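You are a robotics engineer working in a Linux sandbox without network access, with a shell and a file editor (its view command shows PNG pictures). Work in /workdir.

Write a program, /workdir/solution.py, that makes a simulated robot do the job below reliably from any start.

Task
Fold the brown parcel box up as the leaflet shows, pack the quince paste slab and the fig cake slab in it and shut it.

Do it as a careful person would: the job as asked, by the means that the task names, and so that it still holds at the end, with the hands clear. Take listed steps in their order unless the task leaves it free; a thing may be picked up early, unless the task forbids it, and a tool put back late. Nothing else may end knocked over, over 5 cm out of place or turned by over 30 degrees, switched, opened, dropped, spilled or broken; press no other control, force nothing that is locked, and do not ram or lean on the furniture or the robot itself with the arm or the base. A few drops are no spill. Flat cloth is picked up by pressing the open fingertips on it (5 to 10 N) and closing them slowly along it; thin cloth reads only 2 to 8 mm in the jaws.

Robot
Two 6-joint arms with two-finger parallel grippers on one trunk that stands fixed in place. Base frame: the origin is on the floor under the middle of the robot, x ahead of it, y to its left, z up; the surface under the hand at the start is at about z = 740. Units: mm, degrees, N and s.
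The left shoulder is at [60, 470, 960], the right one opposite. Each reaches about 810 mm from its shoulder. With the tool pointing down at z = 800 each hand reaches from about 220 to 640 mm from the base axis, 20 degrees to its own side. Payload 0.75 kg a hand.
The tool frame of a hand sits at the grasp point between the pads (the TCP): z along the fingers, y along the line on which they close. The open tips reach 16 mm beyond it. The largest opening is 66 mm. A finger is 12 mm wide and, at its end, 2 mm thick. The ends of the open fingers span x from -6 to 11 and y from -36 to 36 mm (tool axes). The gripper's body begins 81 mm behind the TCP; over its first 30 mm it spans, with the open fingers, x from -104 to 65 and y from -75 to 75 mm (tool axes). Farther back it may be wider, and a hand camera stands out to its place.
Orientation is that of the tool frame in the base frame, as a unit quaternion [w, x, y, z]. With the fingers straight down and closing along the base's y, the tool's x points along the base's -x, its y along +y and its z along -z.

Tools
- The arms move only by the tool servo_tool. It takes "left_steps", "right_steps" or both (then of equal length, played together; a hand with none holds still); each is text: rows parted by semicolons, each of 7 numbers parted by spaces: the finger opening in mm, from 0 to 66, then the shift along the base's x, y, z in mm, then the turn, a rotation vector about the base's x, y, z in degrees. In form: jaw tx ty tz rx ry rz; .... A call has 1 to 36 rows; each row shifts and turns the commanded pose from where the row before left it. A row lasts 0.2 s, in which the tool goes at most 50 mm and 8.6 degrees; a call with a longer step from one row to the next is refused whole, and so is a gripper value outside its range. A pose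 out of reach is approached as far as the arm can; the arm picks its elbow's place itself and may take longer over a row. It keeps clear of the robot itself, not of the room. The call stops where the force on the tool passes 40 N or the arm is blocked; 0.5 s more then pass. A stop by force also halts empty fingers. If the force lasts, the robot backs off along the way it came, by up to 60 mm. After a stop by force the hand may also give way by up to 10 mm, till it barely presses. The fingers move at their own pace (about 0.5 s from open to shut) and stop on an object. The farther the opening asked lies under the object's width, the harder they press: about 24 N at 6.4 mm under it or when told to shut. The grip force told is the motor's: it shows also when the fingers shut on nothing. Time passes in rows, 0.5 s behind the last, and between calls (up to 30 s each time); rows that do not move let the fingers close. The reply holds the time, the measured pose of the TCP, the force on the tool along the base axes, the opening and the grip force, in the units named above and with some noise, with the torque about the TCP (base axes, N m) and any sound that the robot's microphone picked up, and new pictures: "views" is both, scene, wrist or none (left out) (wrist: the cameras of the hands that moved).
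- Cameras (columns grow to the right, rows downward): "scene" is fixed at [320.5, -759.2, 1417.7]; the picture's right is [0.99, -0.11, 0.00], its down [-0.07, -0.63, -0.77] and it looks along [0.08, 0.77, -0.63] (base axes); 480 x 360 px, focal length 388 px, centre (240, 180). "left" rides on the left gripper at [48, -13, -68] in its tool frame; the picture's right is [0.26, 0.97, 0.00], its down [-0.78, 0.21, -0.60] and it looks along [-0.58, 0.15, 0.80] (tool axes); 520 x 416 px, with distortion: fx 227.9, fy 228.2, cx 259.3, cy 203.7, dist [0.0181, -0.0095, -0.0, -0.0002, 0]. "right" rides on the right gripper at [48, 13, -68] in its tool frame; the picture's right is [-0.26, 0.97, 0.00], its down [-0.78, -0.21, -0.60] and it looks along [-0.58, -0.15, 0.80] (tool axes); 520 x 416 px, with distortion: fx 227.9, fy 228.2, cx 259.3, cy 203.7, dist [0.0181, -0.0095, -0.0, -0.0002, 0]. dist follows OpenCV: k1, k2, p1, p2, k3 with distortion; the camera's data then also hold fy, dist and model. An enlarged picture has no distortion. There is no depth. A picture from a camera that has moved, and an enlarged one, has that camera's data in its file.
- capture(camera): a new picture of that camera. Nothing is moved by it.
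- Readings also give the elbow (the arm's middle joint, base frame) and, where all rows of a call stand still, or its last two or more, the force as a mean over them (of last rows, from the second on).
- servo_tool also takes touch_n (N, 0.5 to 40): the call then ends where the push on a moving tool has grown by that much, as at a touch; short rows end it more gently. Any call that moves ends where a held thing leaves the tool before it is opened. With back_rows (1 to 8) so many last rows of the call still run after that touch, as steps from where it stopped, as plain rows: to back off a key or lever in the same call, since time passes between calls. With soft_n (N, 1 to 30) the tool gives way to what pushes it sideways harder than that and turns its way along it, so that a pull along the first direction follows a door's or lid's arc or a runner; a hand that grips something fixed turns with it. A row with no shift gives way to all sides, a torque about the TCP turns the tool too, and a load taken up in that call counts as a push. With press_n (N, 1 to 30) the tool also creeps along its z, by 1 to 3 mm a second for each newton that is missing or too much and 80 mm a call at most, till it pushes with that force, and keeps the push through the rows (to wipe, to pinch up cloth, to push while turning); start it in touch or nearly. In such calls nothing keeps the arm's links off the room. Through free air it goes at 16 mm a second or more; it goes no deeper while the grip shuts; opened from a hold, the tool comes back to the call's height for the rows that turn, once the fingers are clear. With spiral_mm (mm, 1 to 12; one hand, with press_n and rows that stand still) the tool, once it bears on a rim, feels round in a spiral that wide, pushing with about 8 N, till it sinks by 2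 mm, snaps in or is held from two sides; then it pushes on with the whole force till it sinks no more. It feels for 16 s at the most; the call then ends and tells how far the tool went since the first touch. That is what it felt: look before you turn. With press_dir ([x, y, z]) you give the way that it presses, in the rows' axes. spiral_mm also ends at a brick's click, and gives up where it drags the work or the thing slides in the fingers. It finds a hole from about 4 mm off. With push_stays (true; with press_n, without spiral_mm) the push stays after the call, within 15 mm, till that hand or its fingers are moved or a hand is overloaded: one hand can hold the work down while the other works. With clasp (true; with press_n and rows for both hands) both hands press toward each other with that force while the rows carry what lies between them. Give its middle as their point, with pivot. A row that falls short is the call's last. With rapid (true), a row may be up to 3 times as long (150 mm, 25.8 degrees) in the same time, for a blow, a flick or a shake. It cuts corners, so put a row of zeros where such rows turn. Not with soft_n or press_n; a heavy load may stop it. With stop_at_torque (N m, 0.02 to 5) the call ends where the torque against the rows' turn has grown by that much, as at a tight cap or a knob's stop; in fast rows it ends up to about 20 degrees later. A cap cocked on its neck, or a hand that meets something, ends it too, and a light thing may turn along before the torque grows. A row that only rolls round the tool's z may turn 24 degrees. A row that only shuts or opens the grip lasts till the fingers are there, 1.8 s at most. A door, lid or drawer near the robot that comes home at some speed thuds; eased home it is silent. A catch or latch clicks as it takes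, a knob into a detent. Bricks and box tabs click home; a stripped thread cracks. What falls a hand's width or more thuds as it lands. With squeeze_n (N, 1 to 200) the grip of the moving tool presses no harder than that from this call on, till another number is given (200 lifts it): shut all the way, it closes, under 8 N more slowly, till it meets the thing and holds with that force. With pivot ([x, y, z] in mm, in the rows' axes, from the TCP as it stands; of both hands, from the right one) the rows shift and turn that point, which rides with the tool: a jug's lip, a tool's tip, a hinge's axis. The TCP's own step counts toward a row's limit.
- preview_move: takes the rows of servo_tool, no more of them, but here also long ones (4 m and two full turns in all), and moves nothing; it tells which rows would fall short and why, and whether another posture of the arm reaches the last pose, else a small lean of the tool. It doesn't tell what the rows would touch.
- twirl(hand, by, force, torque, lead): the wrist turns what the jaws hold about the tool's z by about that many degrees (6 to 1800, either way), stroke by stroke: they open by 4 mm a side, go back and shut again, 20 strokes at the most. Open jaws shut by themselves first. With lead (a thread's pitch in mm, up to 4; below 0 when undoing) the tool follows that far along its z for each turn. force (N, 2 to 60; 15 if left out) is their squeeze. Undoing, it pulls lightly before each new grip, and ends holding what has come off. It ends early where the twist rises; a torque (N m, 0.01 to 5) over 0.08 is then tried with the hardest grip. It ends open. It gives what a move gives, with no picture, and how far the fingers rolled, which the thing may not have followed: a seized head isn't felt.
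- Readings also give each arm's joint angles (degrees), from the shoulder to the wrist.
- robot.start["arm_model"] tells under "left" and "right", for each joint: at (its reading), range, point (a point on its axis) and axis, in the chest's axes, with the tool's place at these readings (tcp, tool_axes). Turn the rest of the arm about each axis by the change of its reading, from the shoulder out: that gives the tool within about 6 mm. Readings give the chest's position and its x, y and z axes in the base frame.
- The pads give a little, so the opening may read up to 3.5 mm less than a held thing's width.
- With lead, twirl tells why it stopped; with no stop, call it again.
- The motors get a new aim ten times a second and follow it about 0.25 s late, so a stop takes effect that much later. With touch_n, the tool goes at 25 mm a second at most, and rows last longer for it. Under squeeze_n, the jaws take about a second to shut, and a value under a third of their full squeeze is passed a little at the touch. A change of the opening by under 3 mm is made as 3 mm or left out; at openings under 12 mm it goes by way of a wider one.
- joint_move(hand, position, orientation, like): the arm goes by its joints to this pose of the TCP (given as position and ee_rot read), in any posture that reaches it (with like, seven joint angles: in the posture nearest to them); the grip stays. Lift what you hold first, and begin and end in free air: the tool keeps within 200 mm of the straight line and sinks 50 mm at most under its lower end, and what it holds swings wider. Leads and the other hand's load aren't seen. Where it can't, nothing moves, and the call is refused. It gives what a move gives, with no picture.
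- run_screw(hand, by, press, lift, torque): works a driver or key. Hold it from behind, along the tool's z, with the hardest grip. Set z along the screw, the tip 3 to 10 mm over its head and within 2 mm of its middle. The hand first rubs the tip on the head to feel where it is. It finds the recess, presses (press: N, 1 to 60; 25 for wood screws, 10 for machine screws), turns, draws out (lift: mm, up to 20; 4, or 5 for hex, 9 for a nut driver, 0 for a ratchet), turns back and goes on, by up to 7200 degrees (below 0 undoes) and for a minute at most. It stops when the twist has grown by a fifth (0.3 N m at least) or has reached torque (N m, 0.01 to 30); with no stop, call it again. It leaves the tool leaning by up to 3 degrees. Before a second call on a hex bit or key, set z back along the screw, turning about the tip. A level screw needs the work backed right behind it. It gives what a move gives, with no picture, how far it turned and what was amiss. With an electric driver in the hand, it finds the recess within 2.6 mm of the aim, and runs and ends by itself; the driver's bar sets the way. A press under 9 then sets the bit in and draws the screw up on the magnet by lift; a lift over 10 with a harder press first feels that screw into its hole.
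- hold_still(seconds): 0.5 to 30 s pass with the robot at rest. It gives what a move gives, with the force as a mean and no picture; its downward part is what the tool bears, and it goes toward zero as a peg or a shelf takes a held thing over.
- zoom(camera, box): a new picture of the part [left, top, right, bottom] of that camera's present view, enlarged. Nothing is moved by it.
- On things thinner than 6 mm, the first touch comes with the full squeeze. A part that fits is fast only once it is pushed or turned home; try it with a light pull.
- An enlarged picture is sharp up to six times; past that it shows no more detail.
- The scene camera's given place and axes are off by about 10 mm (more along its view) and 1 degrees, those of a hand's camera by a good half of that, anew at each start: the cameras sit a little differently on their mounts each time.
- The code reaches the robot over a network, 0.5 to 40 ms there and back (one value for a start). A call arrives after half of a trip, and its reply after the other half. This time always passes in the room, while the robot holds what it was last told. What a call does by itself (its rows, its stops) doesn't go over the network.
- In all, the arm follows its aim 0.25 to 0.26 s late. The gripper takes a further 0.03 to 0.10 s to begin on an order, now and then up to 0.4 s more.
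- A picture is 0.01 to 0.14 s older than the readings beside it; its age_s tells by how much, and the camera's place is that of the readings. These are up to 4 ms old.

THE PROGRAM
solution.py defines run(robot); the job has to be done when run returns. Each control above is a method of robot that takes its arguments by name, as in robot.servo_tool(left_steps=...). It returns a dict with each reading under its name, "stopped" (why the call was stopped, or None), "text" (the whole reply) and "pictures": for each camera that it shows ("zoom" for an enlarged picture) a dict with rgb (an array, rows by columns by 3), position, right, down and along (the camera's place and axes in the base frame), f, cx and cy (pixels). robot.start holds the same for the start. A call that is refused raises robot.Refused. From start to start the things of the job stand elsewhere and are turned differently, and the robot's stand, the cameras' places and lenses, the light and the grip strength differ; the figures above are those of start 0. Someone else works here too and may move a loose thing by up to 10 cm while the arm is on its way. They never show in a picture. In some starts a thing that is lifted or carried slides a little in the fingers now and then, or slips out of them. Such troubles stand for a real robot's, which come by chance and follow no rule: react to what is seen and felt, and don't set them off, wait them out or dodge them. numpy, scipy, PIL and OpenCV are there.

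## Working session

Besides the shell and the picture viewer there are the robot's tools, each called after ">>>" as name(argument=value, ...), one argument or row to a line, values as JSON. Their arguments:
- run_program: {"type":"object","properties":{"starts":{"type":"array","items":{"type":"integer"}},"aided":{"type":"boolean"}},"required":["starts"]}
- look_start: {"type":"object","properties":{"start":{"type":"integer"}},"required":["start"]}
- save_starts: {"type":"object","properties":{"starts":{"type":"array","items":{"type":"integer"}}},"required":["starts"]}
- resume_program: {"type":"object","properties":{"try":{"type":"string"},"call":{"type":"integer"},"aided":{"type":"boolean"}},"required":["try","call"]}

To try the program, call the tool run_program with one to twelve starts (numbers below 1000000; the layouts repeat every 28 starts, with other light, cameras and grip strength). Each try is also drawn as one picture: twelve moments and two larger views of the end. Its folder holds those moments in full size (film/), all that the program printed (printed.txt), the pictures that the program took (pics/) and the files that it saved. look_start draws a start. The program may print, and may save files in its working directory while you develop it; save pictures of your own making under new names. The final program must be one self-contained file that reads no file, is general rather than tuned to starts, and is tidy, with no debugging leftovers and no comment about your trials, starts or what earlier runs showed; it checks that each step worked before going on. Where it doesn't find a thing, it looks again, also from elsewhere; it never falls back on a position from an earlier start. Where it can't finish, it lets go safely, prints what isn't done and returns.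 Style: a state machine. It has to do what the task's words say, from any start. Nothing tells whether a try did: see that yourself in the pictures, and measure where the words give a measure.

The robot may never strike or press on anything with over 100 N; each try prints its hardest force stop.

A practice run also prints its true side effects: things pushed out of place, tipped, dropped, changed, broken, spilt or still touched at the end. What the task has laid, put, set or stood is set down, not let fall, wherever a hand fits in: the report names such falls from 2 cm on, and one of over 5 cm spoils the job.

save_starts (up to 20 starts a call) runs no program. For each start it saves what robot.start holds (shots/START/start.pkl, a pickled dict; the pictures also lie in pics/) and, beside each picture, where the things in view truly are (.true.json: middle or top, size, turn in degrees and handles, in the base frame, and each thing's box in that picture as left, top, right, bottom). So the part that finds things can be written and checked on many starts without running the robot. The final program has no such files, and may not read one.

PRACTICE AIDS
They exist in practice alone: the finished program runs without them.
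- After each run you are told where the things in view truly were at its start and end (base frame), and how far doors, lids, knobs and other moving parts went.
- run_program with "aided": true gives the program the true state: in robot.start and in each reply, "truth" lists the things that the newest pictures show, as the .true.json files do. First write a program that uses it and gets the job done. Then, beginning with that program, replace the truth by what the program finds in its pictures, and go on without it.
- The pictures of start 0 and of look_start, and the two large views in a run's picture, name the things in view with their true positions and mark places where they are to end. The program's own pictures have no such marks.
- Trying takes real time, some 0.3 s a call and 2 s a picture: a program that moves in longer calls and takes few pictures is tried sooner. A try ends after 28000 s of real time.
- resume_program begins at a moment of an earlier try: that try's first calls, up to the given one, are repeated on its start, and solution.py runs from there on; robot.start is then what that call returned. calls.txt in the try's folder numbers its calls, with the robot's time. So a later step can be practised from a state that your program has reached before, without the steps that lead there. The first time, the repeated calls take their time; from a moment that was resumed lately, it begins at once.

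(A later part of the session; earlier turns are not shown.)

```bash
cd /workdir && sed -n 420,900p solution.py
```

```text
class Hitch(Exception):
    """A step could not be carried through."""


class Arm:
    """Kinematics of one arm from the robot's own model."""

    def __init__(self, model, chest):
        self.at = np.array(model['at'])[JOINTS]
        self.range = np.array(model['range'])[JOINTS]
        self.points = np.array(model['point'])[JOINTS] + chest
        self.axes = np.array([unit(model['axis'][i]) for i in JOINTS])
        self.tcp = np.array(model['tcp']) + chest
        self.tool = nearest_rotation(np.array(model['tool_axes']).T)

    def forward(self, q, jacobian=False):
        R, t, axes, points = np.eye(3), np.zeros(3), [], []
        for axis, point, turn in zip(self.axes, self.points, q - self.at):
            axes.append(R @ axis)
            points.append(R @ point + t)
            Q = rotv(axis * turn)
            R, t = R @ Q, R @ (point - Q @ point) + t
        p, R = R @ self.tcp + t, R @ self.tool
        if not jacobian:
            return p, R
        return p, R, np.hstack([np.radians(np.cross(axes, p - np.array(points))), axes]).T

    def inverse(self, p, R, q):
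        weight = np.array([1, 1, 1, 3, 3, 3.0])
        for _ in range(60):
            now, axes, J = self.forward(q, True)
            error = np.r_[p - now, log_rot(R @ axes.T)] * weight
            if np.linalg.norm(error) < 0.02:
                break
            J = J * weight[:, None]
            step = np.linalg.solve(J.T @ J + 0.01 * np.eye(6), J.T @ error)
            q = np.clip(q + step * min(1, 15 / np.abs(step).max()), self.range[:, 0], self.range[:, 1])
        return q, np.linalg.norm(error)


class Hand:
    """One hand. Poses are those of the point midway between the fingertips, corrected by the calibration:
    tip and axes are where it is, aim and R where it was last sent."""

    def __init__(self, name, start):
        self.name = name
        self.arm = Arm(start['arm_model'][name], np.array(start['chest position'], float))
        self.offset, self.mount = np.zeros(6), np.zeros(6)
        self.lag = np.zeros(6)
        self.jaw = min(66, round(start[name + '_opening']))
        self.read(start)
        self.sync()

    def read(self, reply):
        self.told = (np.array(reply[self.name + '_position'], float), quat_rot(reply[self.name + '_ee_rot']))
        self.joints = self.arm.inverse(*self.told, np.array(reply[self.name + '_joint angles'])[JOINTS])[0]
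        p, self.axes = self.arm.forward(self.joints + self.offset)
        self.tip = p + self.axes @ TIP
        self.force = np.array(reply[self.name + '_ft_force'])
        self.opening = reply[self.name + '_opening']

    @property
    def holds(self):
        return self.jaw == 0 and self.opening > 1

    def sync(self):
        """Take the place where the hand has come to rest as its aim."""
        self.q, self.aim, self.R = self.joints, self.tip, self.axes
        self.push = np.zeros(3)
        self.command = self.arm.forward(self.q + self.lag)

    def path(self, way, mm, deg):
        """Cut way points (tip, axes, jaw, push; None keeps the last) into steps of at most mm, deg and 3 N."""
        last, steps = (self.aim, self.R, self.jaw, self.push), []
        for point in way:
            p, R, _, force = last
            last = q, Q, jaw, push = [old if new is None else new for old, new in zip(last, (*point, None, None, None))]
            turn = log_rot(Q @ R.T)
            n = int(np.ceil(max(1, np.linalg.norm(q - p) / mm, np.linalg.norm(turn) / deg, np.linalg.norm(push - force) / 3)))
            steps += [(p + (q - p) * i / n, rotv(turn * i / n) @ R, jaw, force + (push - force) * i / n)
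                      for i in range(1, n + 1)]
        return steps

    def check_reach(self, steps):
        q = self.q + self.offset
        for tip, R, _, _ in steps:
            q, miss = self.arm.inverse(tip - R @ TIP, R, q)
        if miss > 30:
            raise Hitch(f'the {self.name} arm cannot reach {tip.round()}')

    def rows(self, steps):
        """Servo rows for the steps. Each joint is led by as much as it gives under the push that the fingertips are
        to exert, and by its dead band in the way that it last turned."""
        rows = []
        for tip, R, jaw, push in steps:
            q, _ = self.arm.inverse(tip - R @ TIP, R, self.q + self.offset)
            J = self.arm.forward(q, True)[2]
            lead = (np.degrees(J[:3].T @ push) + J[3:].T @ np.cross(R @ TIP, push)) / STIFFNESS
            q = q - self.offset
            self.lag = np.clip(self.lag + (q - self.q) * DEAD_BAND / 0.08, -DEAD_BAND, DEAD_BAND)
            p, Q = self.arm.forward(q + lead + self.lag)
            shift, turn = p - self.command[0], log_rot(Q @ self.command[1].T)
            part = 1 / max(1, np.linalg.norm(shift) / 49, np.linalg.norm(turn) / 8.5)
            rows.append(' '.join(f'{value:.3f}' for value in (np.clip(jaw, 0, 66), *(part * shift), *(part * turn))))
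            self.command = (self.command[0] + part * shift, rotv(part * turn) @ self.command[1])
            self.q, self.aim, self.R, self.jaw, self.push = q, tip, R, jaw, push
        return ';'.join(rows)

    def camera_pose(self, view, offset, mount):
        p, R = self.arm.forward(view.joints + offset)
        return R @ rotv(mount[3:]) @ view.in_tool[0], p + R @ (view.in_tool[1] + mount[:3])


class Rig:
    """Both hands and the cameras."""

    def __init__(self, robot):
        self.robot = robot
        self.reply = robot.start
        self.hands = {name: Hand(name, robot.start) for name in HANDS}
        self.gains = {camera: white_balance(picture['rgb']) for camera, picture in robot.start['pictures'].items()}
        self.first_scene, self.scene_shift = robot.start['pictures']['scene'], np.zeros(6)

    def take(self, reply):
        self.reply = reply
        for hand in self.hands.values():
            hand.read(reply)

    def move(self, ways, mm=30, deg=6, free=False, **options):
        """Run way points for one or both hands. Card that slides out from between the fingers ends a call; the way
        is then taken up again. Any other stop is a hitch."""
        paths = {name: self.hands[name].path(way, mm, deg) for name, way in ways.items()}
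        count = max(len(path) for path in paths.values())
        for name, path in paths.items():
            self.hands[name].check_reach(path)
            path += [path[-1]] * (count - len(path))
        done = 0
        while done < count:
            rows = {name + '_steps': self.hands[name].rows(path[done:done + 36]) for name, path in paths.items()}
            self.take(self.robot.servo_tool(**rows, **options))
            stop = self.reply['stopped']
            if not stop:
                done += 36
                continue
            self.take(self.robot.hold_still(seconds=0.5))
            for name, hand in self.hands.items():
                if name not in paths and hand.push.any():
                    paths[name] = [(hand.aim, hand.R, hand.jaw, hand.push)] * count
                hand.lag = np.zeros(6)
                hand.sync()
            row = re.search(r'row (\d+)', stop)
            if 'left the tool' not in stop or not row:
                raise Hitch(stop)
            done += max(1, int(row.group(1)) - 1)
        if free:
            for name in ways:
                self.hands[name].sync()

    def view(self, camera, picture=None):
        """A view from that camera, placed by the calibration."""
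        if picture is None:
            reply = self.robot.capture(camera=camera)
            picture = reply['pictures'][camera]
        view = View(picture, camera, self.gains[camera])
        if camera in HANDS:
            p, R = self.hands[camera].told
            view.joints, view.in_tool = self.hands[camera].joints, (R.T @ view.R, R.T @ (view.p - p))
        return self.place(view)

    def place(self, view):
        if view.camera in HANDS:
            hand = self.hands[view.camera]
            view.R, view.p = hand.camera_pose(view, hand.offset, hand.mount)
        else:
            view.R, view.p = rotv(self.scene_shift[3:]) @ view.told[0], view.told[1] + self.scene_shift[:3]
        return view

    def close_view(self, point, radius):
        """An enlarged view from the scene camera of the room round a point."""
        whole = self.view('scene', self.first_scene)
        size = np.array(whole.rgb.shape[1::-1])
        centre, depth = whole.project(point)
        half = np.minimum(radius * whole.f / depth * np.array([1, 0.75]), size / 2)
        centre = np.clip(centre, half, size - half)
        reply = self.robot.zoom(camera='scene', box=[int(value) for value in (*(centre - half), *(centre + half))])
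        return self.view('scene', reply['pictures']['zoom'])

    def calibrate(self, box, views):
        """Find joint offsets, camera mounts and the blank's place from views already matched to the blank.

        Returns the blank's place and the worst view's median misfit in pixels."""
        arm_sigma = [1, 0.5, 0.5, 2, 2, 2] + [6] * 3 + [0.5] * 3
        sigma = np.array([50, 50, 20] + arm_sigma * 2 + [12] * 3 + [1] * 3)

        def state(x):
            return {'x': box['x'] + x[0], 'y': box['y'] + x[1], 'yaw': box['yaw'] + x[2]}

        def misfits(x):
            places, out = placed(state(x)), []
            for v in views:
                if v.camera in HANDS:
                    own = x[3 + 12 * HANDS.index(v.camera):]
                    pose = self.hands[v.camera].camera_pose(v, own[:6], own[6:12])
                else:
                    pose = rotv(x[30:33]) @ v.told[0], v.told[1] + x[27:30]
                out.append(v.misfit(places, v.matches, pose))
            return out

        x = np.zeros(len(sigma))
        for width in (8, 2, 0.8):
            x = robust_step(lambda x: np.concatenate(misfits(x)), x, sigma, width)
        for i, hand in enumerate(self.hands.values()):
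            hand.offset, hand.mount = x[3 + 12 * i:][:6], x[9 + 12 * i:][:6]
            hand.read(self.reply)
            hand.sync()
        self.scene_shift = x[27:33]
        return state(x), max(np.median(np.abs(m)) for m in misfits(x))


# ---------------------------------------------------------------- working on card

STILL = (None,)
SLACK = np.zeros(3)
OTHER = {'left': 'right', 'right': 'left'}
CLEAR = 250  # fingertips this high over the table pass over everything


def pressing(force):
    """Way point that stays in place and pushes down with that force."""
    return None, None, None, -force * UP


def jaws(opening):
    """Way points that stay in place while the fingers go to that opening."""
    return [(None, None, opening), STILL, STILL]


def lean(hand, toward_u=0.0, outward=0.0, spin=0.0):
    """Tool axes pointing down, the wrist leaning ahead and to its own side; at spin 0 the camera faces the robot."""
    s = SIDE[hand]
    back = np.array([sind(toward_u), s * sind(outward), np.sqrt(1 - sind(toward_u) ** 2 - sind(outward) ** 2)])
    return frame(-back, [-cosd(spin), s * sind(spin), 0])


def astride(inward, R, jaw=66):
    """From the outer fingertip to the middle between the tips."""
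    return jaw / 2 * np.sign(R[:, 1] @ inward) * R[:, 1]


def sprung_back(peak):
    """The angle at which a crease rests after it was bent to the peak."""
    return 0.57 * (peak - 14)


class Fold:
    """A panel that turns about its crease, which yields at that moment (N mm). Flat, it points against inward;
    at 90 degrees it points up."""

    def __init__(self, crease, inward, length, moment, up=UP):
        self.crease, self.inward, self.length, self.moment, self.up = crease, inward, length, moment, up

    def turn(self, angle):
        return rotv(np.cross(self.up, self.inward) * angle)

    def directions(self, angle):
        """Away from the crease, and the way the panel turns."""
        return self.turn(angle) @ -self.inward, self.turn(angle) @ self.up

    def at(self, angle, radius=None, side=0):
        """Point in the panel (side 0) or on its outer face (side 1), at its edge unless a radius is given."""
        radial, onward = self.directions(angle)
        return self.crease + (self.length if radius is None else radius) * radial - side * CARD / 2 * onward

    def push(self, angle, turning, bearing):
        """Push at the edge; its parts round the crease and toward it are shares of what makes the crease yield."""
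        radial, onward = self.directions(angle)
        return self.moment / self.length * (turning * onward - bearing * radial)


class Bench:
    """The rig, the things as they were last seen, and the moves that all the steps of the job are made of."""

    def __init__(self, robot):
        self.rig = Rig(robot)
        self.hands = self.rig.hands
        self.box, self.slabs = None, {}
        self.calibrated, self.packed, self.pressed = False, set(), False

    @property
    def axes(self):
        return rotv([0, 0, self.box['yaw']])

    @property
    def locked(self):
        return [side for side in HANDS if self.angle(side + ' inner') > 80]

    def at(self, u, v, z):
        return self.axes @ [u, v, z] + [self.box['x'], self.box['y'], TABLE]

    def angle(self, name):
        return self.box.get(name, 0)

    def on_panel(self, name, u, v, z, **angles):
        """Room place of a point of the flat blank, and the panel's turn, with some creases at other angles."""
        R, t = placed({**self.box, **angles})[name]
        return R @ [u, v, z] + t, R

    def lean(self, name, *angles):
        return self.axes @ lean(name, *angles)

    def sliding(self, place, steps):
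        """Move the box's model step by step till it lies square at that place; yields the share of the way gone."""
        start = dict(self.box)
        for part in np.linspace(0, 1, steps + 1)[1:]:
            self.box.update({key: start[key] + part * (end - start[key]) for key, end in zip(('x', 'y', 'yaw'), (*place, 0))})
            yield part

    def look(self, *moved, hands=HANDS):
        """Stand back and update the box and the slabs; moved names the creases that may be far from their last angles."""
        for _ in range(2):
            self.stand_back(hands, aslant='lid' in moved)
            before = self.at(0, 0, 0)
            views = [self.rig.view(name) for name in hands] + [self.rig.close_view(self.at(50, 0, 50), 330)]
            self.box = track_box(self.box, views, moved)
            self.note_slabs(views[:-1])
            if np.linalg.norm(self.at(0, 0, 0) - before) < 40:
                break

    def note_slabs(self, views):
        for view in views:
            for slab, place in find_slabs(view).items():
                u, v, _ = self.axes.T @ (np.r_[place[:2], TABLE] - self.at(0, 0, 0))
                self.slabs[slab] = place
                if len(self.locked) == 2 and abs(u) < 55 and abs(v) < 90:
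                    self.packed.add(slab)
                else:
                    self.packed.discard(slab)

    def way_to(self, name, tip, R, jaw, height):
        """Way points up to a height over the table, across, and down to a pose; a long spin goes the way the wrist can."""
        hand = self.hands[name]
        start, end = (np.r_[p[:2], max(p[2], TABLE + height)] for p in (hand.aim, tip))
        first, last = ((np.degrees(np.arctan2(SIDE[name] * Q[1, 0], -Q[0, 0])) + 135) % 360 - 135 for Q in (hand.R, R))
        middle = [((start + end) / 2, lean(name, 0, 10, (first + last) / 2))] if abs(last - first) > 120 else []
        return [(start, None, None, SLACK), *middle, (end, R, jaw), (tip,), STILL]

    def travel(self, poses, height=130):
        """Take hands through free air to poses (tip, axes, jaw)."""
        ways = {h: self.way_to(h, *pose[:3], height) for h, pose in poses.items()}
        self.rig.move(ways, mm=40, deg=8, free=True, squeeze_n=200)

    def approach(self, poses, back, height=130):
        """Bring hands to poses along their fingers, from that far back; a halt just short of them takes out the sag."""
        self.travel({h: (tip - back * R[:, 2], R, jaw) for h, (tip, R, jaw) in poses.items()}, height)
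        self.rig.move({h: [(tip - 10 * R[:, 2], R), STILL] for h, (tip, R, _) in poses.items()}, mm=15, free=True)
        self.rig.move({h: [pose, STILL] for h, pose in poses.items()}, mm=5)

    def pinch(self, poses, jaw, back, height=130):
        """Take card between the fingers at poses (tip, axes)."""
        self.approach({h: (*pose[:2], jaw) for h, pose in poses.items()}, back, height)
        self.rig.move({h: jaws(0) for h in poses})
        if not all(self.hands[h].holds for h in poses):
            raise Hitch('the fingers have missed the card')

    def let_go(self, names):
        """Stop pushing. Fingers that hold something open and draw straight back; others lift off."""
        ways = {}
        for name in names:
            hand = self.hands[name]
            jaw, off = (min(66, hand.opening + 30), -45 * hand.axes[:, 2]) if hand.holds else (None, 25 * UP)
            ways[name] = [(hand.tip, None, None, SLACK), *jaws(jaw), (hand.tip + off,)]
        self.rig.move(ways, mm=20)

    def stand_back(self, names=HANDS, aslant=False):
        """Take the hands up and away to where their cameras see the box from above, or aslant from its sides."""
        busy = [h for h in names if self.hands[h].holds or self.hands[h].push.any()]
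        if busy:
            self.let_go(busy)
        height, outward = (175, 35) if aslant else (CLEAR, 0)
        posts = {h: np.array([self.box['x'] - 30, self.box['y'] + SIDE[h] * 190, TABLE + height]) for h in names}
        self.travel({h: (post, lean(h, 0, outward, 10), 66) for h, post in posts.items()}, CLEAR)

    def hold(self, name, u, v, R, force=17, height=110):
        """Pin the card to the table with the shut fingertips."""
        spot = self.at(u, v, CARD + 0.5 + 5 * abs(R[2, 0]))
        self.travel({name: (spot + 14 * UP, R, 0)}, height)
        self.rig.move({name: [(spot, R), pressing(force), STILL]}, mm=5)

    def work(self, name, way, mm=9, deg=6, **options):
        """Run way points that push on the card. If the other hand pins it, that one meets the level part of the push."""
        path, other = self.hands[name].path(way, mm, deg), self.hands[OTHER[name]]
        ways = {name: path}
        if other.push[2] < -1:
            ways[other.name] = [(None, None, None, np.r_[-0.8 * push[:2], other.push[2]]) for *_, push in path]
        self.rig.move(ways, mm + 1, deg + 1, **options)

    def scoop(self, name, fold, R, peak=46):
        """Give a flat panel a first bend: the outer finger lands beside its edge, presses on the edge and lifts it."""
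        shift = astride(fold.inward, R) + (5 * abs(R[2, 0]) - 0.6 - CARD / 2) * UP

        def ramp(height):
            return fold.at(0) + shift - (3.5 + 1.2 * height) * fold.inward + height * UP

        self.travel({name: (ramp(14), R, 66)}, 110)
        self.rig.move({name: [(ramp(7), R), STILL]}, mm=5, free=True)
        self.rig.move({name: [(ramp(2.5), R), STILL]}, mm=5, free=True)
        self.rig.move({name: [(ramp(0), R), (fold.at(0) + shift,)]}, mm=2)
        way = [(fold.at(a) + shift, R, 66, fold.push(a, min(1, a / 8), 1.9)) for a in (0, 2, 4, 8, *range(16, peak + 1, 6))]
        self.work(name, way)
        rest = fold.at(sprung_back(peak)) + shift
        self.work(name, [(rest, R, 66, SLACK), (rest - 8 * fold.inward + 10 * UP,)])

    def fold_over(self, name, fold, R, rest, peak, depth=15, once_under=None):
        """Get the outer finger under a bent panel's edge, push the panel round to the peak and ease it back."""
        along, end = R[:, 2], max(rest, sprung_back(peak))
        flush = np.degrees(np.arctan2(-along[2], along @ fold.inward))
        room = 8 + 1.5 * depth * along @ fold.inward
        first = min(depth, (fold.at(rest, side=1)[2] - TABLE - 4) / -along[2] - 5 * abs(R[2, 0]))

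        def place(a, load=0.0, gap=0.0, height=0.0):
            deep = np.interp(a, [rest + 15, max(flush, rest + 16)], [first, depth])
            finger = fold.at(a, side=1) + deep * along if a < flush else fold.at(a, fold.length - deep, 1)
            jaw = np.interp(a, [35, 75, 120], [66, 32, 22])
            return finger + astride(fold.inward, R, jaw) - gap * fold.inward + height * UP, R, jaw, fold.push(a, load, load / 2)

        if np.linalg.norm(self.hands[name].aim - place(rest)[0]) > 45:
            self.travel({name: place(rest, 0, room, 30)}, 110)
        self.rig.move({name: [place(rest, 0, room, 8), STILL]}, free=True)
        self.work(name, [place(rest, 0, room), place(rest)])
        if once_under:
            once_under()
        way = [place(a, min(1, (a - rest) / (0.75 * rest + 14))) for a in (*np.arange(rest + 6, peak - 4, 8), peak)]
        self.work(name, way + [STILL], squeeze_n=10)
        way = [place(a, (a - end) / (peak - end)) for a in np.linspace(peak, end, 7)[1:]]
        self.work(name, way + [place(end, 0, 8, 20), place(end, 0, 14, 50), STILL], mm=15)

    def fold_tabs(self, tab, folds, grips, forks, peak):
        """Fold in the tabs on both sides of an upright panel. Each is pinched and twisted round while the other hand
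        holds the panel still; then one finger pushes it on and crimps it flat against the panel."""
        rig = self.rig

        def grip(name, angle, away=0):
            R = folds[name].turn(angle) @ grips[name]
            return folds[name].at(angle) - away * R[:, 2], R

        def fork(name, angle, gap=0, away=0):
            fold, R = folds[name], forks[name]
            finger = fold.at(angle, 32, 1) - (4 + gap) * fold.inward
            jaw = 32 * sind(max(angle, 90)) + np.interp(angle, [90, 150], [10, 3.3])
            return finger - jaw / 2 * fold.up - away * R[:, 2], R, jaw + gap / 2

        self.pinch({h: grip(h, self.angle(f'{h} {tab}')) for h in HANDS}, 40, 50)
        for name in HANDS:
            key, hand = f'{name} {tab}', self.hands[name]
            if self.angle(key) < 45:
                rig.move({name: [grip(name, a) for a in np.linspace(self.angle(key), peak, 20)] + [STILL]}, deg=8)
                if not hand.holds:
                    raise Hitch(f'the {key} has slipped out')
                self.box[key] = sprung_back(peak) - 5
                rig.move({name: [grip(name, a) for a in np.linspace(peak, self.angle(key), 11)]}, deg=8)
        for name in HANDS:
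            off = grip(name, self.angle(f'{name} {tab}'), 50)
            rig.move({name: [*jaws(30), off, fork(name, 45, 16, 55), STILL]}, deg=8, free=True)
            rig.move({name: [fork(name, 45, 16), STILL]}, mm=15, free=True)
            rig.move({name: [fork(name, a) for a in range(45, 165, 7)] + [STILL]}, mm=6)
        rig.move({h: [(*fork(h, 172)[:2], 0), STILL, STILL] for h in HANDS}, squeeze_n=16)
        self.box.update({f'{h} {tab}': 92 for h in HANDS if 2.8 < self.hands[h].opening < 12})
        ways = {h: [fork(h, a) for a in range(150, 79, -10)] + [fork(h, 80, 16), fork(h, 80, 16, 60)] for h in HANDS}
        rig.move(ways, squeeze_n=200)


# ---------------------------------------------------------------- the steps of the job

SURVEY = (((-50, 150, 250), (0, 0, 0)), ((-10, 150, 150), (0, 20, 0)), ((50, 160, 120), (20, 38, 0)),
          ((30, 150, 120), (10, 25, 50)), ((60, 150, 140), (0, 0, 95)), ((60, 150, 150), (-22, 0, 45)),
          ((0, 150, 150), (0, 10, -40)), ((-30, 190, CLEAR), (0, 0, 10)))
LOOKOUTS = ((380, 350), (280, 330), (480, 260), (290, 470), (460, 480), (320, 130))

# Places for the box. Flat, it has to stay clear of the leaflet; its front wall can only rise and be got at away from
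# the robot; and the flap stands so high that it has to be near the right shoulder.
NEAR, ROCKING, FAR, MIDDLE, RIGHT = (305, 0), (330, 0), (380, 0), (345, 0), (342, -125)
```

```bash
cd /workdir && sed -n 900,1250p solution.py
```

```text
NEAR, ROCKING, FAR, MIDDLE, RIGHT = (305, 0), (330, 0), (380, 0), (345, 0), (342, -125)
ASIDE = ((420, 410), (400, 470), (470, 480))


class Job(Bench):
    def survey(self):
        """Look at the flat blank from several sides and calibrate the arms and cameras on it."""
        rig = self.rig
        self.box = box = search_blank([rig.view(camera) for camera in (*HANDS, 'scene')])
        if box is None:
            self.travel({h: (np.array([400, SIDE[h] * 150, TABLE + 300]), lean(h), 66) for h in HANDS}, CLEAR)
            raise Hitch('the flat box is not to be seen')
        views = []
        for (dx, dy, z), angles in SURVEY:
            spots = {h: np.array([max(box['x'], 310) + dx, box['y'] + SIDE[h] * dy, TABLE + z]) for h in HANDS}
            ways = {h: [(spots[h], lean(h, *angles), 66), STILL, STILL] for h in HANDS}
            rig.move(ways, mm=40, deg=7.5, free=True, views='wrist')
            views += [rig.view(h, rig.reply['pictures'][h]) for h in HANDS]
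        views.append(rig.close_view(self.at(50, 0, 50), 330))
        for first in (True, False):
            seen = [view for view in views if shows(view, climb(box, [view]) if first else box)]
            if len(seen) < 10:
                raise Hitch('too few pictures show the flat box')
            box, misfit = rig.calibrate(box, seen)
            views = [rig.place(v) for v in views]
        self.box, self.calibrated = box, misfit < 1.5
        self.note_slabs(views[:-1])

    # ---- the slabs

    def seek(self, slab):
        """Look for a slab over both sides of the table."""
        self.slabs.pop(slab, None)
        for x, y in LOOKOUTS:
            self.travel({h: (np.array([x, SIDE[h] * y, TABLE + CLEAR]), lean(h), 66) for h in HANDS}, CLEAR)
            self.note_slabs([self.rig.view(h) for h in HANDS])
            if slab in self.slabs:
                return
        raise Hitch(f'the {slab} is not to be seen')

    def lies_aside(self, slab):
        if slab not in self.slabs:
            return False
        x, y, _ = self.slabs[slab]
        return len(self.locked) == 2 or 345 < x < 510 and abs(y) > 345

    def slab_grip(self, name, slab, tilt):
        """Pose that takes a slab across its width, with the wrist spun as near to its packing pose as it can be."""
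        x, y, yaw = self.slabs[slab]
        shoulder = self.hands[name].arm.points[0]
        most = min(200, 162 + SIDE[name] * np.degrees(np.arctan2(shoulder[1] - y, x - shoulder[0])))
        spin = most - (most + SIDE[name] * yaw) % 180
        return np.array([x, y, TABLE + 8]), rotv(UP * SIDE[name] * (180 - spin)) @ lean(name, tilt, 0, 180)

    def pick_up(self, slab, tilt):
        """Take a slab gently; the hand looks at it again from close above before it goes down. Returns the hand."""
        if slab not in self.slabs:
            self.seek(slab)
        name = HANDS[int(self.slabs[slab][1] < 0)]
        for _ in range(3):
            spot, R = self.slab_grip(name, slab, tilt)
            self.travel({name: (spot + 45 * UP, R, 66)}, 0)
            seen = find_slabs(self.rig.view(name))
            if slab not in seen:
                self.seek(slab)
                raise Hitch(f'the {slab} is not where it was')
            shift, self.slabs[slab] = seen[slab] - self.slabs[slab], seen[slab]
            if np.hypot(*shift[:2]) < 8 and abs(sind(shift[2])) < 0.1:
                break
        spot, R = spot + np.r_[shift[:2], 0], rotv(UP * ((shift[2] + 90) % 180 - 90)) @ R
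        self.rig.move({name: [(spot + 25 * UP, R), (spot + 8 * UP,), STILL]}, mm=10, free=True)
        self.rig.move({name: [(spot, R), STILL]}, mm=4)
        self.rig.move({name: jaws(0)}, squeeze_n=4)
        self.check_grip(name, slab)
        return name

    def check_grip(self, name, slab):
        if not 38 < self.hands[name].opening < 54:
            self.slabs.pop(slab, None)
            raise Hitch(f'the {slab} is not in the fingers')

    def set_down(self, name, slab, spot, R):
        hand = self.hands[name]
        self.rig.move({name: [(spot + 8 * UP, R), STILL]}, mm=4, free=True)
        self.check_grip(name, slab)
        self.rig.move({name: [(spot, R, None, -1.5 * UP), STILL]}, mm=4)
        self.rig.move({name: [(None, None, min(66, hand.opening + 12), SLACK), STILL, STILL, (spot + 95 * UP,), STILL]}, mm=20)
        self.slabs.pop(slab, None)
        self.note_slabs([self.rig.view(name)])

    def put_aside(self, slab):
        """Carry a slab, low over the table, out of the room that the box and the hands need."""
        if slab not in self.slabs:
            return self.seek(slab)
        name = self.pick_up(slab, 0)
        hand, card = self.hands[name], to_room(placed(self.box), EDGE_PANEL, np.c_[EDGE_AT, np.zeros(len(EDGE_AT))])
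        spots = [np.array([x, SIDE[name] * y, hand.tip[2]]) for x, y in ASIDE]
        spot, R = max(spots, key=lambda p: min(85, np.linalg.norm(card - p, axis=1).min())), lean(name, 0, 0, 150)
        self.rig.move({name: [(hand.aim + 16 * UP,), STILL]}, mm=8, free=True)
        self.rig.move({name: self.way_to(name, spot + 16 * UP, R, 0, 0)}, mm=25, deg=7, free=True)
        self.set_down(name, slab, spot, R)

    def pack(self, slab):
        """Lower a slab into its hand's half of the box, with the hand leaning away from the lid, and set it down
        toward the back wall, so that the flap finds room in front of it."""
        self.bring(MIDDLE, 30, 8)
        name = self.pick_up(slab, -14)
        rig, hand, s, R = self.rig, self.hands[name], SIDE[name], self.lean(name, -14, 0, 180)
        ground = hand.tip[2] - TABLE
        beside, over_wall = self.at(-10, s * 230, ground), [self.at(-20, s * v, 92) for v in (165, 37)]
        rig.move({name: [(hand.aim + 16 * UP,), STILL]}, mm=8, free=True)
        rig.move({name: self.way_to(name, beside + 18 * UP, R, 0, 0)}, mm=25, deg=7, free=True)
        self.check_grip(name, slab)
        seen = find_slabs(rig.view(name), hand.tip[2] - TABLE - ground).get(slab, hand.tip)
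        off_centre = np.r_[seen[:2] - hand.tip[:2], 0]
        middle = self.at(2, s * (58 - hand.opening / 2), ground + CARD) - off_centre
        try:
            rig.move({name: [*((spot - off_centre,) for spot in over_wall), (middle + 80 * UP,), STILL]}, mm=25, free=True)
            self.check_grip(name, slab)
            rig.move({name: [(middle + 16 * UP, R), STILL]}, mm=15, free=True)
            self.set_down(name, slab, middle + 6 * self.axes[:, 0], R)
        finally:
            if hand.holds:
                rig.move({name: [(spot, R, 0, SLACK) for spot in (*over_wall[::-1], beside + 18 * UP)]}, mm=25, free=True)
                self.set_down(name, slab, beside, R)

    # ---- the end walls and their ears

    def bring(self, place, slack=8, turn=4):
        """Slide the box under both hands till it lies square to the robot at that place."""
        for leeway in (1, 1, 1.5, 2):
            if self.angle('base') > 3:
                self.tip(0)
            off = abs(self.box['x'] - place[0]) / slack, abs(self.box['y'] - place[1]) / slack / 2, abs(self.box['yaw']) / turn
            if max(off) < leeway:
                return
            self.drag(place)
            self.look()
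        raise Hitch('the box does not slide into place')

    def wall_top(self, name, height, hook=5):
        """Pose with both fingertips on top of that hand's side wall, hooked that far over it."""
        return self.at(-12, SIDE[name] * (92 - hook), 72 + height), self.lean(name, 0, 56, -90), 66

    def drag(self, place):
        u = np.sign(self.box['yaw']) * np.clip(250 - self.box['x'] + 125 * abs(sind(self.box['yaw'])), 0, 40)

        def spot(name, height=0):
            if self.locked:
                return self.wall_top(name, height)
            return self.at(SIDE[name] * u, SIDE[name] * (125 - abs(u) / 3), CARD + 0.5 + height), self.lean(name, 0, 3, 15), 0

        self.travel({h: spot(h, 14) for h in HANDS})
        ways = {h: [spot(h), pressing(13), STILL] for h in HANDS}
        ends = {h: spot(h)[0] for h in HANDS}
        for _ in self.sliding(place, 8):
            for h in HANDS:
                pull, ends[h] = spot(h)[0] - ends[h], spot(h)[0]
                ways[h].append((*spot(h), 4.5 * pull / max(np.linalg.norm(pull), 1) - 13 * UP))
        self.rig.move({h: way + [STILL] for h, way in ways.items()}, mm=6)

    def fold_back_ear(self, name):
        """Fold a back ear flat onto the back wall, so that it springs back to stand upright."""
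        s, ear = SIDE[name], name + ' back ear'
        self.bring(NEAR, 12)
        self.hold(OTHER[name], 84, -s * 35, self.lean(OTHER[name], 0, 28, 0))
        fold = Fold(self.at(84, s * 95, CARD / 2), self.axes @ [0, -s, 0], 52, 160)
        if self.angle(ear) < 14:
            self.scoop(name, fold, self.lean(name, 0, 8, 0), 52)
        self.fold_over(name, fold, self.lean(name, 0, 25, 0), max(20, self.angle(ear)), 169)

    def ear_grip(self, name, angle, tilt, spin):
        """Pose that pinches a back ear near its tip, with the back wall at that angle to the table."""
        ear = name + ' back ear'
        tip, _ = self.on_panel(ear, 76 + spin / 18, SIDE[name] * 134, CARD / 2, base=0, back=angle, **{ear: 90})
        return tip, self.lean(name, tilt, 0, spin)

    def crease_back(self):
        """Turn the back wall up by both its ears, as far as the wrists can follow, and ease it back to rest."""
        self.bring(NEAR if self.angle('back') < 15 else ROCKING, 25, 8)
        start = self.angle('back')
        peak = min(94, start + 68)
        rest = sprung_back(peak - 4) + 3

        def grips(angle, load=0.0):
            return {h: (*self.ear_grip(h, angle, 22 - (angle - start), 0), None, -load * UP) for h in HANDS}

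        self.pinch(grips(start), 36, 45)
        up = [grips(a, np.interp(a, [start, start + 8, peak], [0, 2, 6])) for a in np.linspace(start, peak, 17)[1:]]
        self.rig.move({h: [step[h] for step in up] + [STILL] for h in HANDS})
        down = [grips(peak + part * (rest - peak), 6 - 5 * part) for part in self.sliding(ROCKING, 12)]
        self.rig.move({h: [step[h] for step in down] + [STILL] for h in HANDS})
        self.rig.move({h: [*jaws(36), (tip - 70 * R[:, 2], R, None, SLACK)]
                       for h, (tip, R, *_) in grips(rest).items()})

    def tip(self, angle):
        """Rock the box on its back crease, onto its floor (angle 0) or onto its back wall, with one finger."""
        panel, u = ('back', 108) if angle else ('base', 5)
        way = [self.on_panel(panel, u, 0, CARD + 2, base=a)[0] for a in np.linspace(self.angle('base'), angle, 8)]
        R = self.lean('right', 0, 22, 0)
        self.travel({'right': (way[0] + 15 * UP, R, 0)}, 190)
        self.rig.move({'right': [(spot, R) for spot in way] + [STILL]}, mm=5)
        self.box['base'] = angle
        self.look()

    def crease_front(self):
        """Rock the box back, so that the front wall sticks up into the air. Pinch the wall there, bring the floor down
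        by it and turn it upright against the table."""
        if self.angle('base') < 20:
            self.bring(ROCKING, 10)
            self.tip(self.angle('back'))
        tipped, start = self.angle('base'), self.angle('front')
        if tipped < 20:
            raise Hitch('the box has not stayed on its back wall')

        def grip(base, front, play=0):
            spot, _ = self.on_panel('front', -86, 26, CARD / 2, base=base, front=front)
            return spot, self.lean('left', max(-35, base + front + play - 90), 4, 90), None, -play / 2.5 * UP

        self.pinch({'left': grip(tipped, start)}, 38, 50, 170)
        way = [grip((1 - part) * tipped, start + part * (100 - start), 12 * part) for part in np.linspace(0, 1, 19)[1:]]
        self.rig.move({'left': way + [STILL]})
        self.box.update(x=FAR[0], y=FAR[1], yaw=0, base=0)
        self.rig.move({'left': [grip(0, a, (a - 45) / 5) for a in range(90, 59, -5)] + jaws(66)}, mm=8)
        spot, R, *_ = grip(0, 60)
        self.rig.move({'left': [(spot - 50 * R[:, 2], R, 66, SLACK)]}, mm=15)

    def stand_front(self):
        """Fold the front wall down over the floor, so far that it springs back to stand nearly upright."""
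        self.bring(FAR, 18)
        self.hold('right', 33, -17, self.lean('right', 7, 20, -90), 18, 140)
        fold = Fold(self.at(-56.5, 35, CARD / 2), self.axes[:, 0], 64.9, 400)
        self.fold_over('left', fold, self.lean('left', -12, 22, 90), self.angle('front'), 146)

    def fold_front_ears(self):
        self.bring(FAR, 30, 8)
        tilt, folds = max(-17, self.angle('front') - 90), {}
        for h, s in SIDE.items():
            crease, R = self.on_panel('front', -90, s * 95, CARD / 2)
            folds[h] = Fold(crease, self.axes @ [0, -s, 0], 39, 160, R[:, 2])
        self.fold_tabs('front ear', folds, {h: self.lean(h, tilt, 0, -90) for h in HANDS},
                       {h: self.lean(h, tilt + 5, 15, -90) for h in HANDS}, 130)

    # ---- the side walls

    def front_grip(self, name, tipped):
        """Pose that pinches the front wall upright, with the box tipped back by that angle."""
        front = max(86 - tipped, self.angle('front'))
        tip, _ = self.on_panel('front', -95, -SIDE[name] * 20, CARD / 2, base=tipped, front=front)
        return tip, self.lean(name, min(10, tipped + front - 89), 18, -90)

    def wall_grip(self, name, tipped):
        """Pose that pinches that hand's finished side wall, with the box tipped toward it by about that angle."""
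        heel, Q = self.at(0, SIDE[name] * 99.7, 0), rotv(self.axes[:, 0] * SIDE[name] * (4 - tipped))
        return heel + Q @ (self.at(-18, SIDE[name] * 95, 20) - heel), Q @ self.lean(name, -4, 0, 180)

    def take_hold(self, name, grip):
        """Pinch the box by that grip, slide it to the middle of the table and hold it down there."""
        if self.angle(OTHER[name] + ' top') > 20:
            raise Hitch('the side has sprung open and is too bent to be rolled again')
        spot, R = grip(name, self.angle('base'))
        self.pinch({name: (spot, R)}, 60, 45 if grip == self.front_grip else 65)
        down = grip(name, 2)
        self.box.update(x=MIDDLE[0], y=MIDDLE[1], yaw=0, base=0)
        self.rig.move({name: [down, grip(name, 2), (*grip(name, 0), None, -9 * UP), STILL]}, mm=8, deg=3)
        rest = self.angle('front')
        self.look('front', hands=[OTHER[name]])
        self.box['front'] = rest

    def crease_side(self, name, grip):
        """The other hand tips the box up by its grip, so that a finger gets under the flat side, and holds it
        down while the finger pushes the side nearly upright."""
        s, other = SIDE[name], OTHER[name]
        rest = self.hands[other].aim, self.hands[other].R

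        def hold_down():
            self.rig.move({other: [rest, pressing(9), STILL]}, mm=8, deg=3)

        (low, R), (high, Q) = grip(other, 0), grip(other, 13)
        self.rig.move({other: [pressing(0), (rest[0] + high - low, Q @ R.T @ rest[1]), STILL]}, mm=8, deg=3)
        fold = Fold(self.at(-30, s * 98.2, CARD / 2), self.axes @ [0, -s, 0], 136.4, 230)
        self.fold_over(name, fold, self.lean(name, 0, 33, 0), 8, 92, once_under=hold_down)
        self.look(name + ' outer', 'front', hands=[name])
        if self.angle(name + ' outer') < 20:
            raise Hitch(f'the {name} side has not come up')

    def raise_back(self, name):
        """Take the box over from the other hand by a back ear, and hold the back wall upright by that ear."""
        start = self.angle('back')

        def grip(angle):
            tip, R = self.ear_grip(name, angle, np.interp(angle, [start, 88], [18, -20]), 180)
            return tip, R, None, -np.interp(angle, [start, 88], [1, 12]) * UP

        self.pinch({name: grip(start)}, 36, 45, 140)
        self.stand_back([OTHER[name]])
        self.rig.move({name: [grip(a) for a in np.linspace(start, 88, 14)[1:]] + [STILL]})
        self.box.update(back=60, front=70)
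        aim = 88
        for _ in range(4):
            self.look('back', 'front', hands=[OTHER[name]])
            if 81 < self.angle('back') < 91:
                return
            aim += np.clip(86 - self.angle('back'), -10, 12)
            self.rig.move({name: [grip(aim), STILL, STILL]}, mm=2)
        raise Hitch('the back wall does not come upright')

    def brace(self, name):
        """Lay a finger across that hand's front ear and draw the front wall up by it, till the other finger lands on
        the back ear. The two ears then form an arch with the hand as its keystone."""
        s, R, start = SIDE[name], self.lean(name, -12, 50, -102.5), self.angle('front')

        def place(angle):
            edge, _ = self.on_panel(name + ' front ear', -109.7, s * 136.3, CARD / 2, front=angle)
            return edge + self.axes @ [23.5, -s * 17.5, 0]

        def push(angle):
            return self.axes @ rotv([0, angle - 52, 0]) @ [(angle - start) / 10, 0, -10]

        self.travel({name: (place(start) + 15 * UP, R, 18)})
        way = [(place(a), R, None, push(a)) for a in np.linspace(start, 87, 8)]
        self.rig.move({name: [(place(start), R), *way, pressing(14), STILL]}, mm=5)
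        spare = np.clip(34 - np.linalg.norm(self.hands[name].force), 0, 6)
        self.rig.move({name: [pressing(14 + spare), STILL]})
        self.box['front'] = 86

    def fork(self, name, v, z, tilt, jaw, finger=1):
        """Pose astride a side wall, by the place of the outer fingertip (finger 1) or the inner one (-1)."""
        s = SIDE[name]
        R = self.lean(name, 0, tilt, np.interp(tilt, [12, 25], [180, np.interp(v, [140, 235], [166, 140])]))
        return self.at(-18, s * v, z) + finger * astride(self.axes @ [0, -s, 0], R, jaw), R, jaw

    def side_edge(self, name):
        """Distance and angle of a side's free edge from the crease of its outer wall."""
        s = SIDE[name]
        _, v, z = self.axes.T @ (self.on_panel(name + ' inner', 0, s * 231.8, CARD / 2)[0] - self.at(0, s * 98.2, CARD / 2))
        return np.hypot(v, z), np.degrees(np.arctan2(z, s * v))

    def roll_side(self, name):
        """Push a side up and over its ears with the inner finger; the outer one keeps the outer wall upright."""
        rig, (length, start) = self.rig, self.side_edge(name)

        def under_edge(a, gap=0, height=0):
            depth, jaw = np.interp(a, [start, 85], [14, 20]), np.interp(a, [start, 85], [24, 66])
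            return self.fork(name, 100.7 + length * cosd(a) + gap, 1.5 + length * sind(a) - depth + height, 28, jaw, -1)

        def between(outer, inner):
            v, z = np.subtract(inner, outer)
            return self.fork(name, *outer, np.degrees(np.arctan2(z, -v)), min(66, np.hypot(v, z)))

        self.travel({name: under_edge(start, 20, 10)}, 150)
```

```bash
cd /workdir && sed -n 1250,1460p solution.py; cat tools/sheet.py
```

```text
        self.travel({name: under_edge(start, 20, 10)}, 150)
        rig.move({name: [under_edge(start, 15)] + [under_edge(a) for a in np.linspace(start, 90, 8)] + [STILL]}, mm=15)
        self.box.update(side_at(name, SPRUNG))
        over = (((132, 78), (74, 109)), ((114, 61), (56, 92)), ((99, 54), (51, 80)))
        rig.move({name: [between(*tips) for tips in over] + [STILL]}, mm=8)
        down = (((99.5, 38), (50, 57)), ((99.7, 29), (58, 40)), ((99.7, 23), (68, 30)),
                ((99.7, 17), (72, 19)), ((99.7, 9), (71, 9)))
        rig.move({name: [between(*tips) for tips in down] + [STILL]}, mm=5, deg=3, free=True)

    def lock_side(self, name):
        """Pinch a rolled side, press down and lean the outer finger on its top till the tabs click in."""
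        s, hand, R = SIDE[name], self.hands[name], self.lean(name, 0, 0, 180)
        loose = hand.aim, hand.R, hand.jaw, SLACK
        wall = hand.tip - astride(self.axes @ [0, -s, 0], hand.axes, hand.opening - 9)

        def leaning(tip, tilt, force=14):
            corner, Q = np.r_[tip[:2], TABLE + 67] + self.axes @ [0, s * 4.5, 0], rotv(self.axes[:, 0] * s * tilt)
            return corner + Q @ (tip - corner - self.axes @ [0, s * max(0, tilt - 5) * 0.48, 0]), Q @ R, 0, -force * UP

        def moves():
            for _ in range(3):
                yield [(wall, self.lean(name, 0, 3, 180), 0), STILL]
                yield from [[leaning(hand.tip, *load)] for load in ((0,), (6,), (10,), (14,), (14, 3), (18,), (18, 3))]
                yield [loose]

        for way in moves():
            self.rig.move({name: way + [STILL]}, mm=5, deg=2, squeeze_n=200)
            if 'click' in self.rig.reply.get('heard', ''):
                self.box.update(side_at(name, LOCKED), front=88, back=88)
                break
        self.let_go([name])

    def close_left(self):
        self.take_hold('right', self.front_grip)
        if self.angle('left outer') < 20:
            self.crease_side('left', self.front_grip)
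        self.raise_back('left')
        self.brace('right')
        self.box['left outer'] -= 12
        self.look('left outer', 'front', 'back', hands=['left'])
        if not 78 < self.angle('back') < 93:
            raise Hitch('the back wall has not stayed upright')
        self.roll_side('left')
        self.lock_side('left')

    def close_right(self):
        self.take_hold('left', self.wall_grip)
        if self.angle('right outer') < 20:
            self.crease_side('right', self.wall_grip)
        self.roll_side('right')
        self.lock_side('right')

    # ---- the lid

    def lid_angle(self):
        """How far the lid leans forward from upright."""
        return self.angle('back') + self.angle('lid') - 90

    def tucked(self):
        return self.lid_angle() > 56 and self.angle('flap') > 80

    def fold_wings(self):
        self.bring(MIDDLE, 20, 8)
        folds, poses = {}, {h: self.lean(h, -self.lid_angle(), 30, 90) for h in HANDS}
        for h, s in SIDE.items():
            crease, R = self.on_panel('lid', 188, s * 87.2, CARD / 2)
            folds[h] = Fold(crease, self.axes @ [0, -s, 0], 40, 250, R[:, 2])
        self.fold_tabs('wing', folds, poses, poses, 125)

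    def flap_fold(self, lid):
        crease, R = self.on_panel('lid', 231.4, 15, CARD / 2, lid=lid + 90 - self.angle('back'))
        return Fold(crease, -R[:, 0], 44, 420, R[:, 2])

    def hold_box(self, hook):
        self.travel({'left': self.wall_top('left', 12, hook)})
        self.rig.move({'left': [self.wall_top('left', 0, hook), pressing(17), STILL]}, mm=5)

    def raise_lid(self):
        """Put a finger in between the flap and the right wing, and swing the lid so far back that it stays upright."""
        R = self.lean('right', 0, 60, 0)

        def hook(lid, depth, away=0):
            return self.flap_fold(lid).at(85, depth) + self.axes @ [0, -83, -10] - away * R[:, 2], R, 0

        start = self.lid_angle()
        self.hold_box(1)
        self.approach({'right': hook(start, 34)}, 45, 200)
        self.rig.move({'right': [hook(a, 8) for a in np.linspace(start, -8, 12)] + [STILL]}, mm=10)
        self.rig.move({'right': [hook(0, 20), hook(10, 34), hook(10, 34, 50)]}, mm=10)

    def bend_flap(self):
        """Pinch the flap and swing it level; then the upper finger pushes it on round. It keeps enough spring to hold
        the lid shut by bearing on the front wall."""
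        self.bring(RIGHT, 14)
        rig, start = self.rig, self.lid_angle()
        fold = self.flap_fold(start)

        def grip(a):
            return fold.at(a), self.lean('right', -start - 0.88 * a, 0, 90)

        def finger(a, gap=0):
            R = self.lean('right', -start - np.interp(a, [90, 140], [76, 60]), 0, 90)
            return fold.at(a, side=1) + astride(fold.inward, R, 26) - gap * R[:, 2], R, 26

        self.hold_box(5)
        self.pinch({'right': grip(self.angle('flap'))}, 40, 35, CLEAR)
        rig.move({'right': [grip(a) for a in np.linspace(self.angle('flap'), 88, 15)] + [STILL]})
        rig.move({'right': [finger(a) for a in np.linspace(92, 140, 11)] + [STILL]})
        self.box['flap'] = FLAP_REST
        rig.move({'right': [finger(a) for a in np.linspace(135, 70, 8)] + [finger(70, 40)]})

    def tuck_flap(self):
        """One finger brings the lid down, the other keeps the flap bent in till it is behind the front wall."""
        self.bring(RIGHT, 25, 8)
        rig, start, left = self.rig, self.lid_angle(), self.hands['left']

        def fork(lid, flap=115, away=0):
            fold, tilt = self.flap_fold(lid), np.interp(lid, [0, 60], [10, -36])
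            R, front = self.lean('right', tilt, 0, 90), fold.at(flap, 37, 1)
            jaw = ((front - fold.crease) @ fold.up + CARD / 2) / cosd(lid + tilt) + np.interp(flap, [95, 115], [16, 0])
            return front - astride(fold.up, R, jaw) - away * R[:, 2], R, jaw, self.axes @ [4 * sind(lid), 0, (70 - flap) / 8]

        self.hold_box(1)
        self.travel({'right': fork(start, 70, 35)}, 238)
        rig.move({'right': [fork(start, 70, 10), STILL]}, mm=8, free=True)
        rig.move({'right': [fork(start, a) for a in range(70, 116, 5)] + [STILL]}, mm=8)
        rig.move({'right': [fork(a) for a in np.linspace(start, 60, 13)] + [STILL]})
        rig.move({'left': [pressing(0), (left.aim - 40 * left.R[:, 2],)]}, mm=10)

    def shut_lid(self):
        """Tuck the flap in if it is out, and press the lid home."""
        tucked = self.tucked()

        def press(lid, force):
            stage = 90 if tucked else lid
            tilt, jaw = np.interp(stage, [62, 84], [-36, 2]), np.interp(stage, [70, 78], [38, 66])
            R, spot = self.lean('right', tilt, 0, 90), self.on_panel('lid', 201, 15, 0, lid=lid + 90 - self.angle('back'))[0]
            return spot + astride(-self.axes[:, 0], R, jaw), R, jaw, -force * UP

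        start = max(62, self.lid_angle())
        if tucked:
            self.travel({'right': press(start - 15, 0)}, 160)
        else:
            self.tuck_flap()
        self.rig.move({'right': [press(a, 6) for a in np.linspace(start, 90, 15)] + [press(90, 9), STILL]})
        self.box.update(lid=180 - self.angle('back'), flap=90)
        self.pressed = self.hands['right'].tip[2] < TABLE + 73


# ---------------------------------------------------------------- the state machine

State = namedtuple('State', 'goal reached work creases tries')


def states(job):
    """The states in their order: what each is to bring about, the test for that, its work, and the creases it moves."""
    def bent(goal, crease, least, work):
        return State(goal, lambda: job.angle(crease) > least, work, [crease], 6)

    def crimped(goal, tab, work):
        return State(goal, lambda: all(job.angle(f'{h} {tab}') > 76 for h in HANDS), work, [], 4)

    def each_slab(goal, test, work):
        return [State(f'{slab} {goal}', partial(test, slab), partial(work, slab), [], 10) for slab in SLABS]

    return [
        State('box found', lambda: job.calibrated, job.survey, [], 3),
        *each_slab('out of the way', job.lies_aside, job.put_aside),
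        *(bent(h + ' back ear in', h + ' back ear', 68, partial(job.fold_back_ear, h)) for h in HANDS),
        bent('back wall creased', 'back', 31, job.crease_back),
        bent('front wall creased', 'front', 30, job.crease_front),
        bent('front wall up', 'front', 60, job.stand_front),
        crimped('front ears in', 'front ear', job.fold_front_ears),
        State('left side locked', lambda: 'left' in job.locked, job.close_left, ['left outer'], 4),
        State('right side locked', lambda: 'right' in job.locked, job.close_right, ['right outer'], 4),
        *each_slab('packed', lambda slab: slab in job.packed, job.pack),
        crimped('wings in', 'wing', job.fold_wings),
        State('lid upright', lambda: job.lid_angle() < 22 or job.tucked(), job.raise_lid, ['lid'], 4),
        State('flap bent', lambda: job.angle('flap') > 45, job.bend_flap, [], 4),
        State('lid shut', lambda: job.pressed and job.lid_angle() > 80, job.shut_lid, ['lid'], 4),
    ]


def attempt(robot, purpose, work):
    try:
        work()
    except (Hitch, robot.Refused) as hitch:
        print(f'{purpose}: {hitch}')
        return False
    return True


def run(robot):
    """Work on the first state whose goal is not reached, stand back to look at the outcome, and choose again."""
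    job = Job(robot)
    machine, tried = states(job), Counter()
    while ahead := [state for state in machine if not (job.calibrated and state.reached())]:
        state = ahead[0]
        tried[state.goal] += 1
        if tried[state.goal] > state.tries:
            break
        attempt(robot, state.goal, state.work)
        review = partial(job.look, *state.creases)
        if job.calibrated and not any(attempt(robot, 'standing back', review) for _ in range(3)):
            break
    print('Not done: ' + ', '.join(state.goal for state in ahead) if ahead else 'The box is folded, packed and shut.')
import sys,glob
from PIL import Image,ImageDraw
def sheet(fs,out,n=3,w=520,h=416,rot=False):
    W=Image.new('RGB',(w*n,h*((len(fs)+n-1)//n)))
    for i,f in enumerate(fs):
        im=Image.open(f).convert('RGB')
        if rot: im=im.rotate(180)
        s=min(w/im.width,h/im.height)
        if abs(s-1)>0.1: im=im.resize((int(im.width*s),int(im.height*s)),Image.LANCZOS)
        ImageDraw.Draw(im).text((3,3),f.split('/')[-1][:-4],fill=(255,255,0))
        W.paste(im,(w*(i%n),h*(i//n)))
    W.save(out)
if __name__=='__main__':
    import argparse
    p=argparse.ArgumentParser();p.add_argument('fs',nargs='+');p.add_argument('-o',default='v/a.png');p.add_argument('-n',type=int,default=3);p.add_argument('-w',type=int,default=520);p.add_argument('-r',action='store_true')
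    a=p.parse_args(); sheet(a.fs,a.o,a.n,a.w,int(a.w*0.8),a.r)
```

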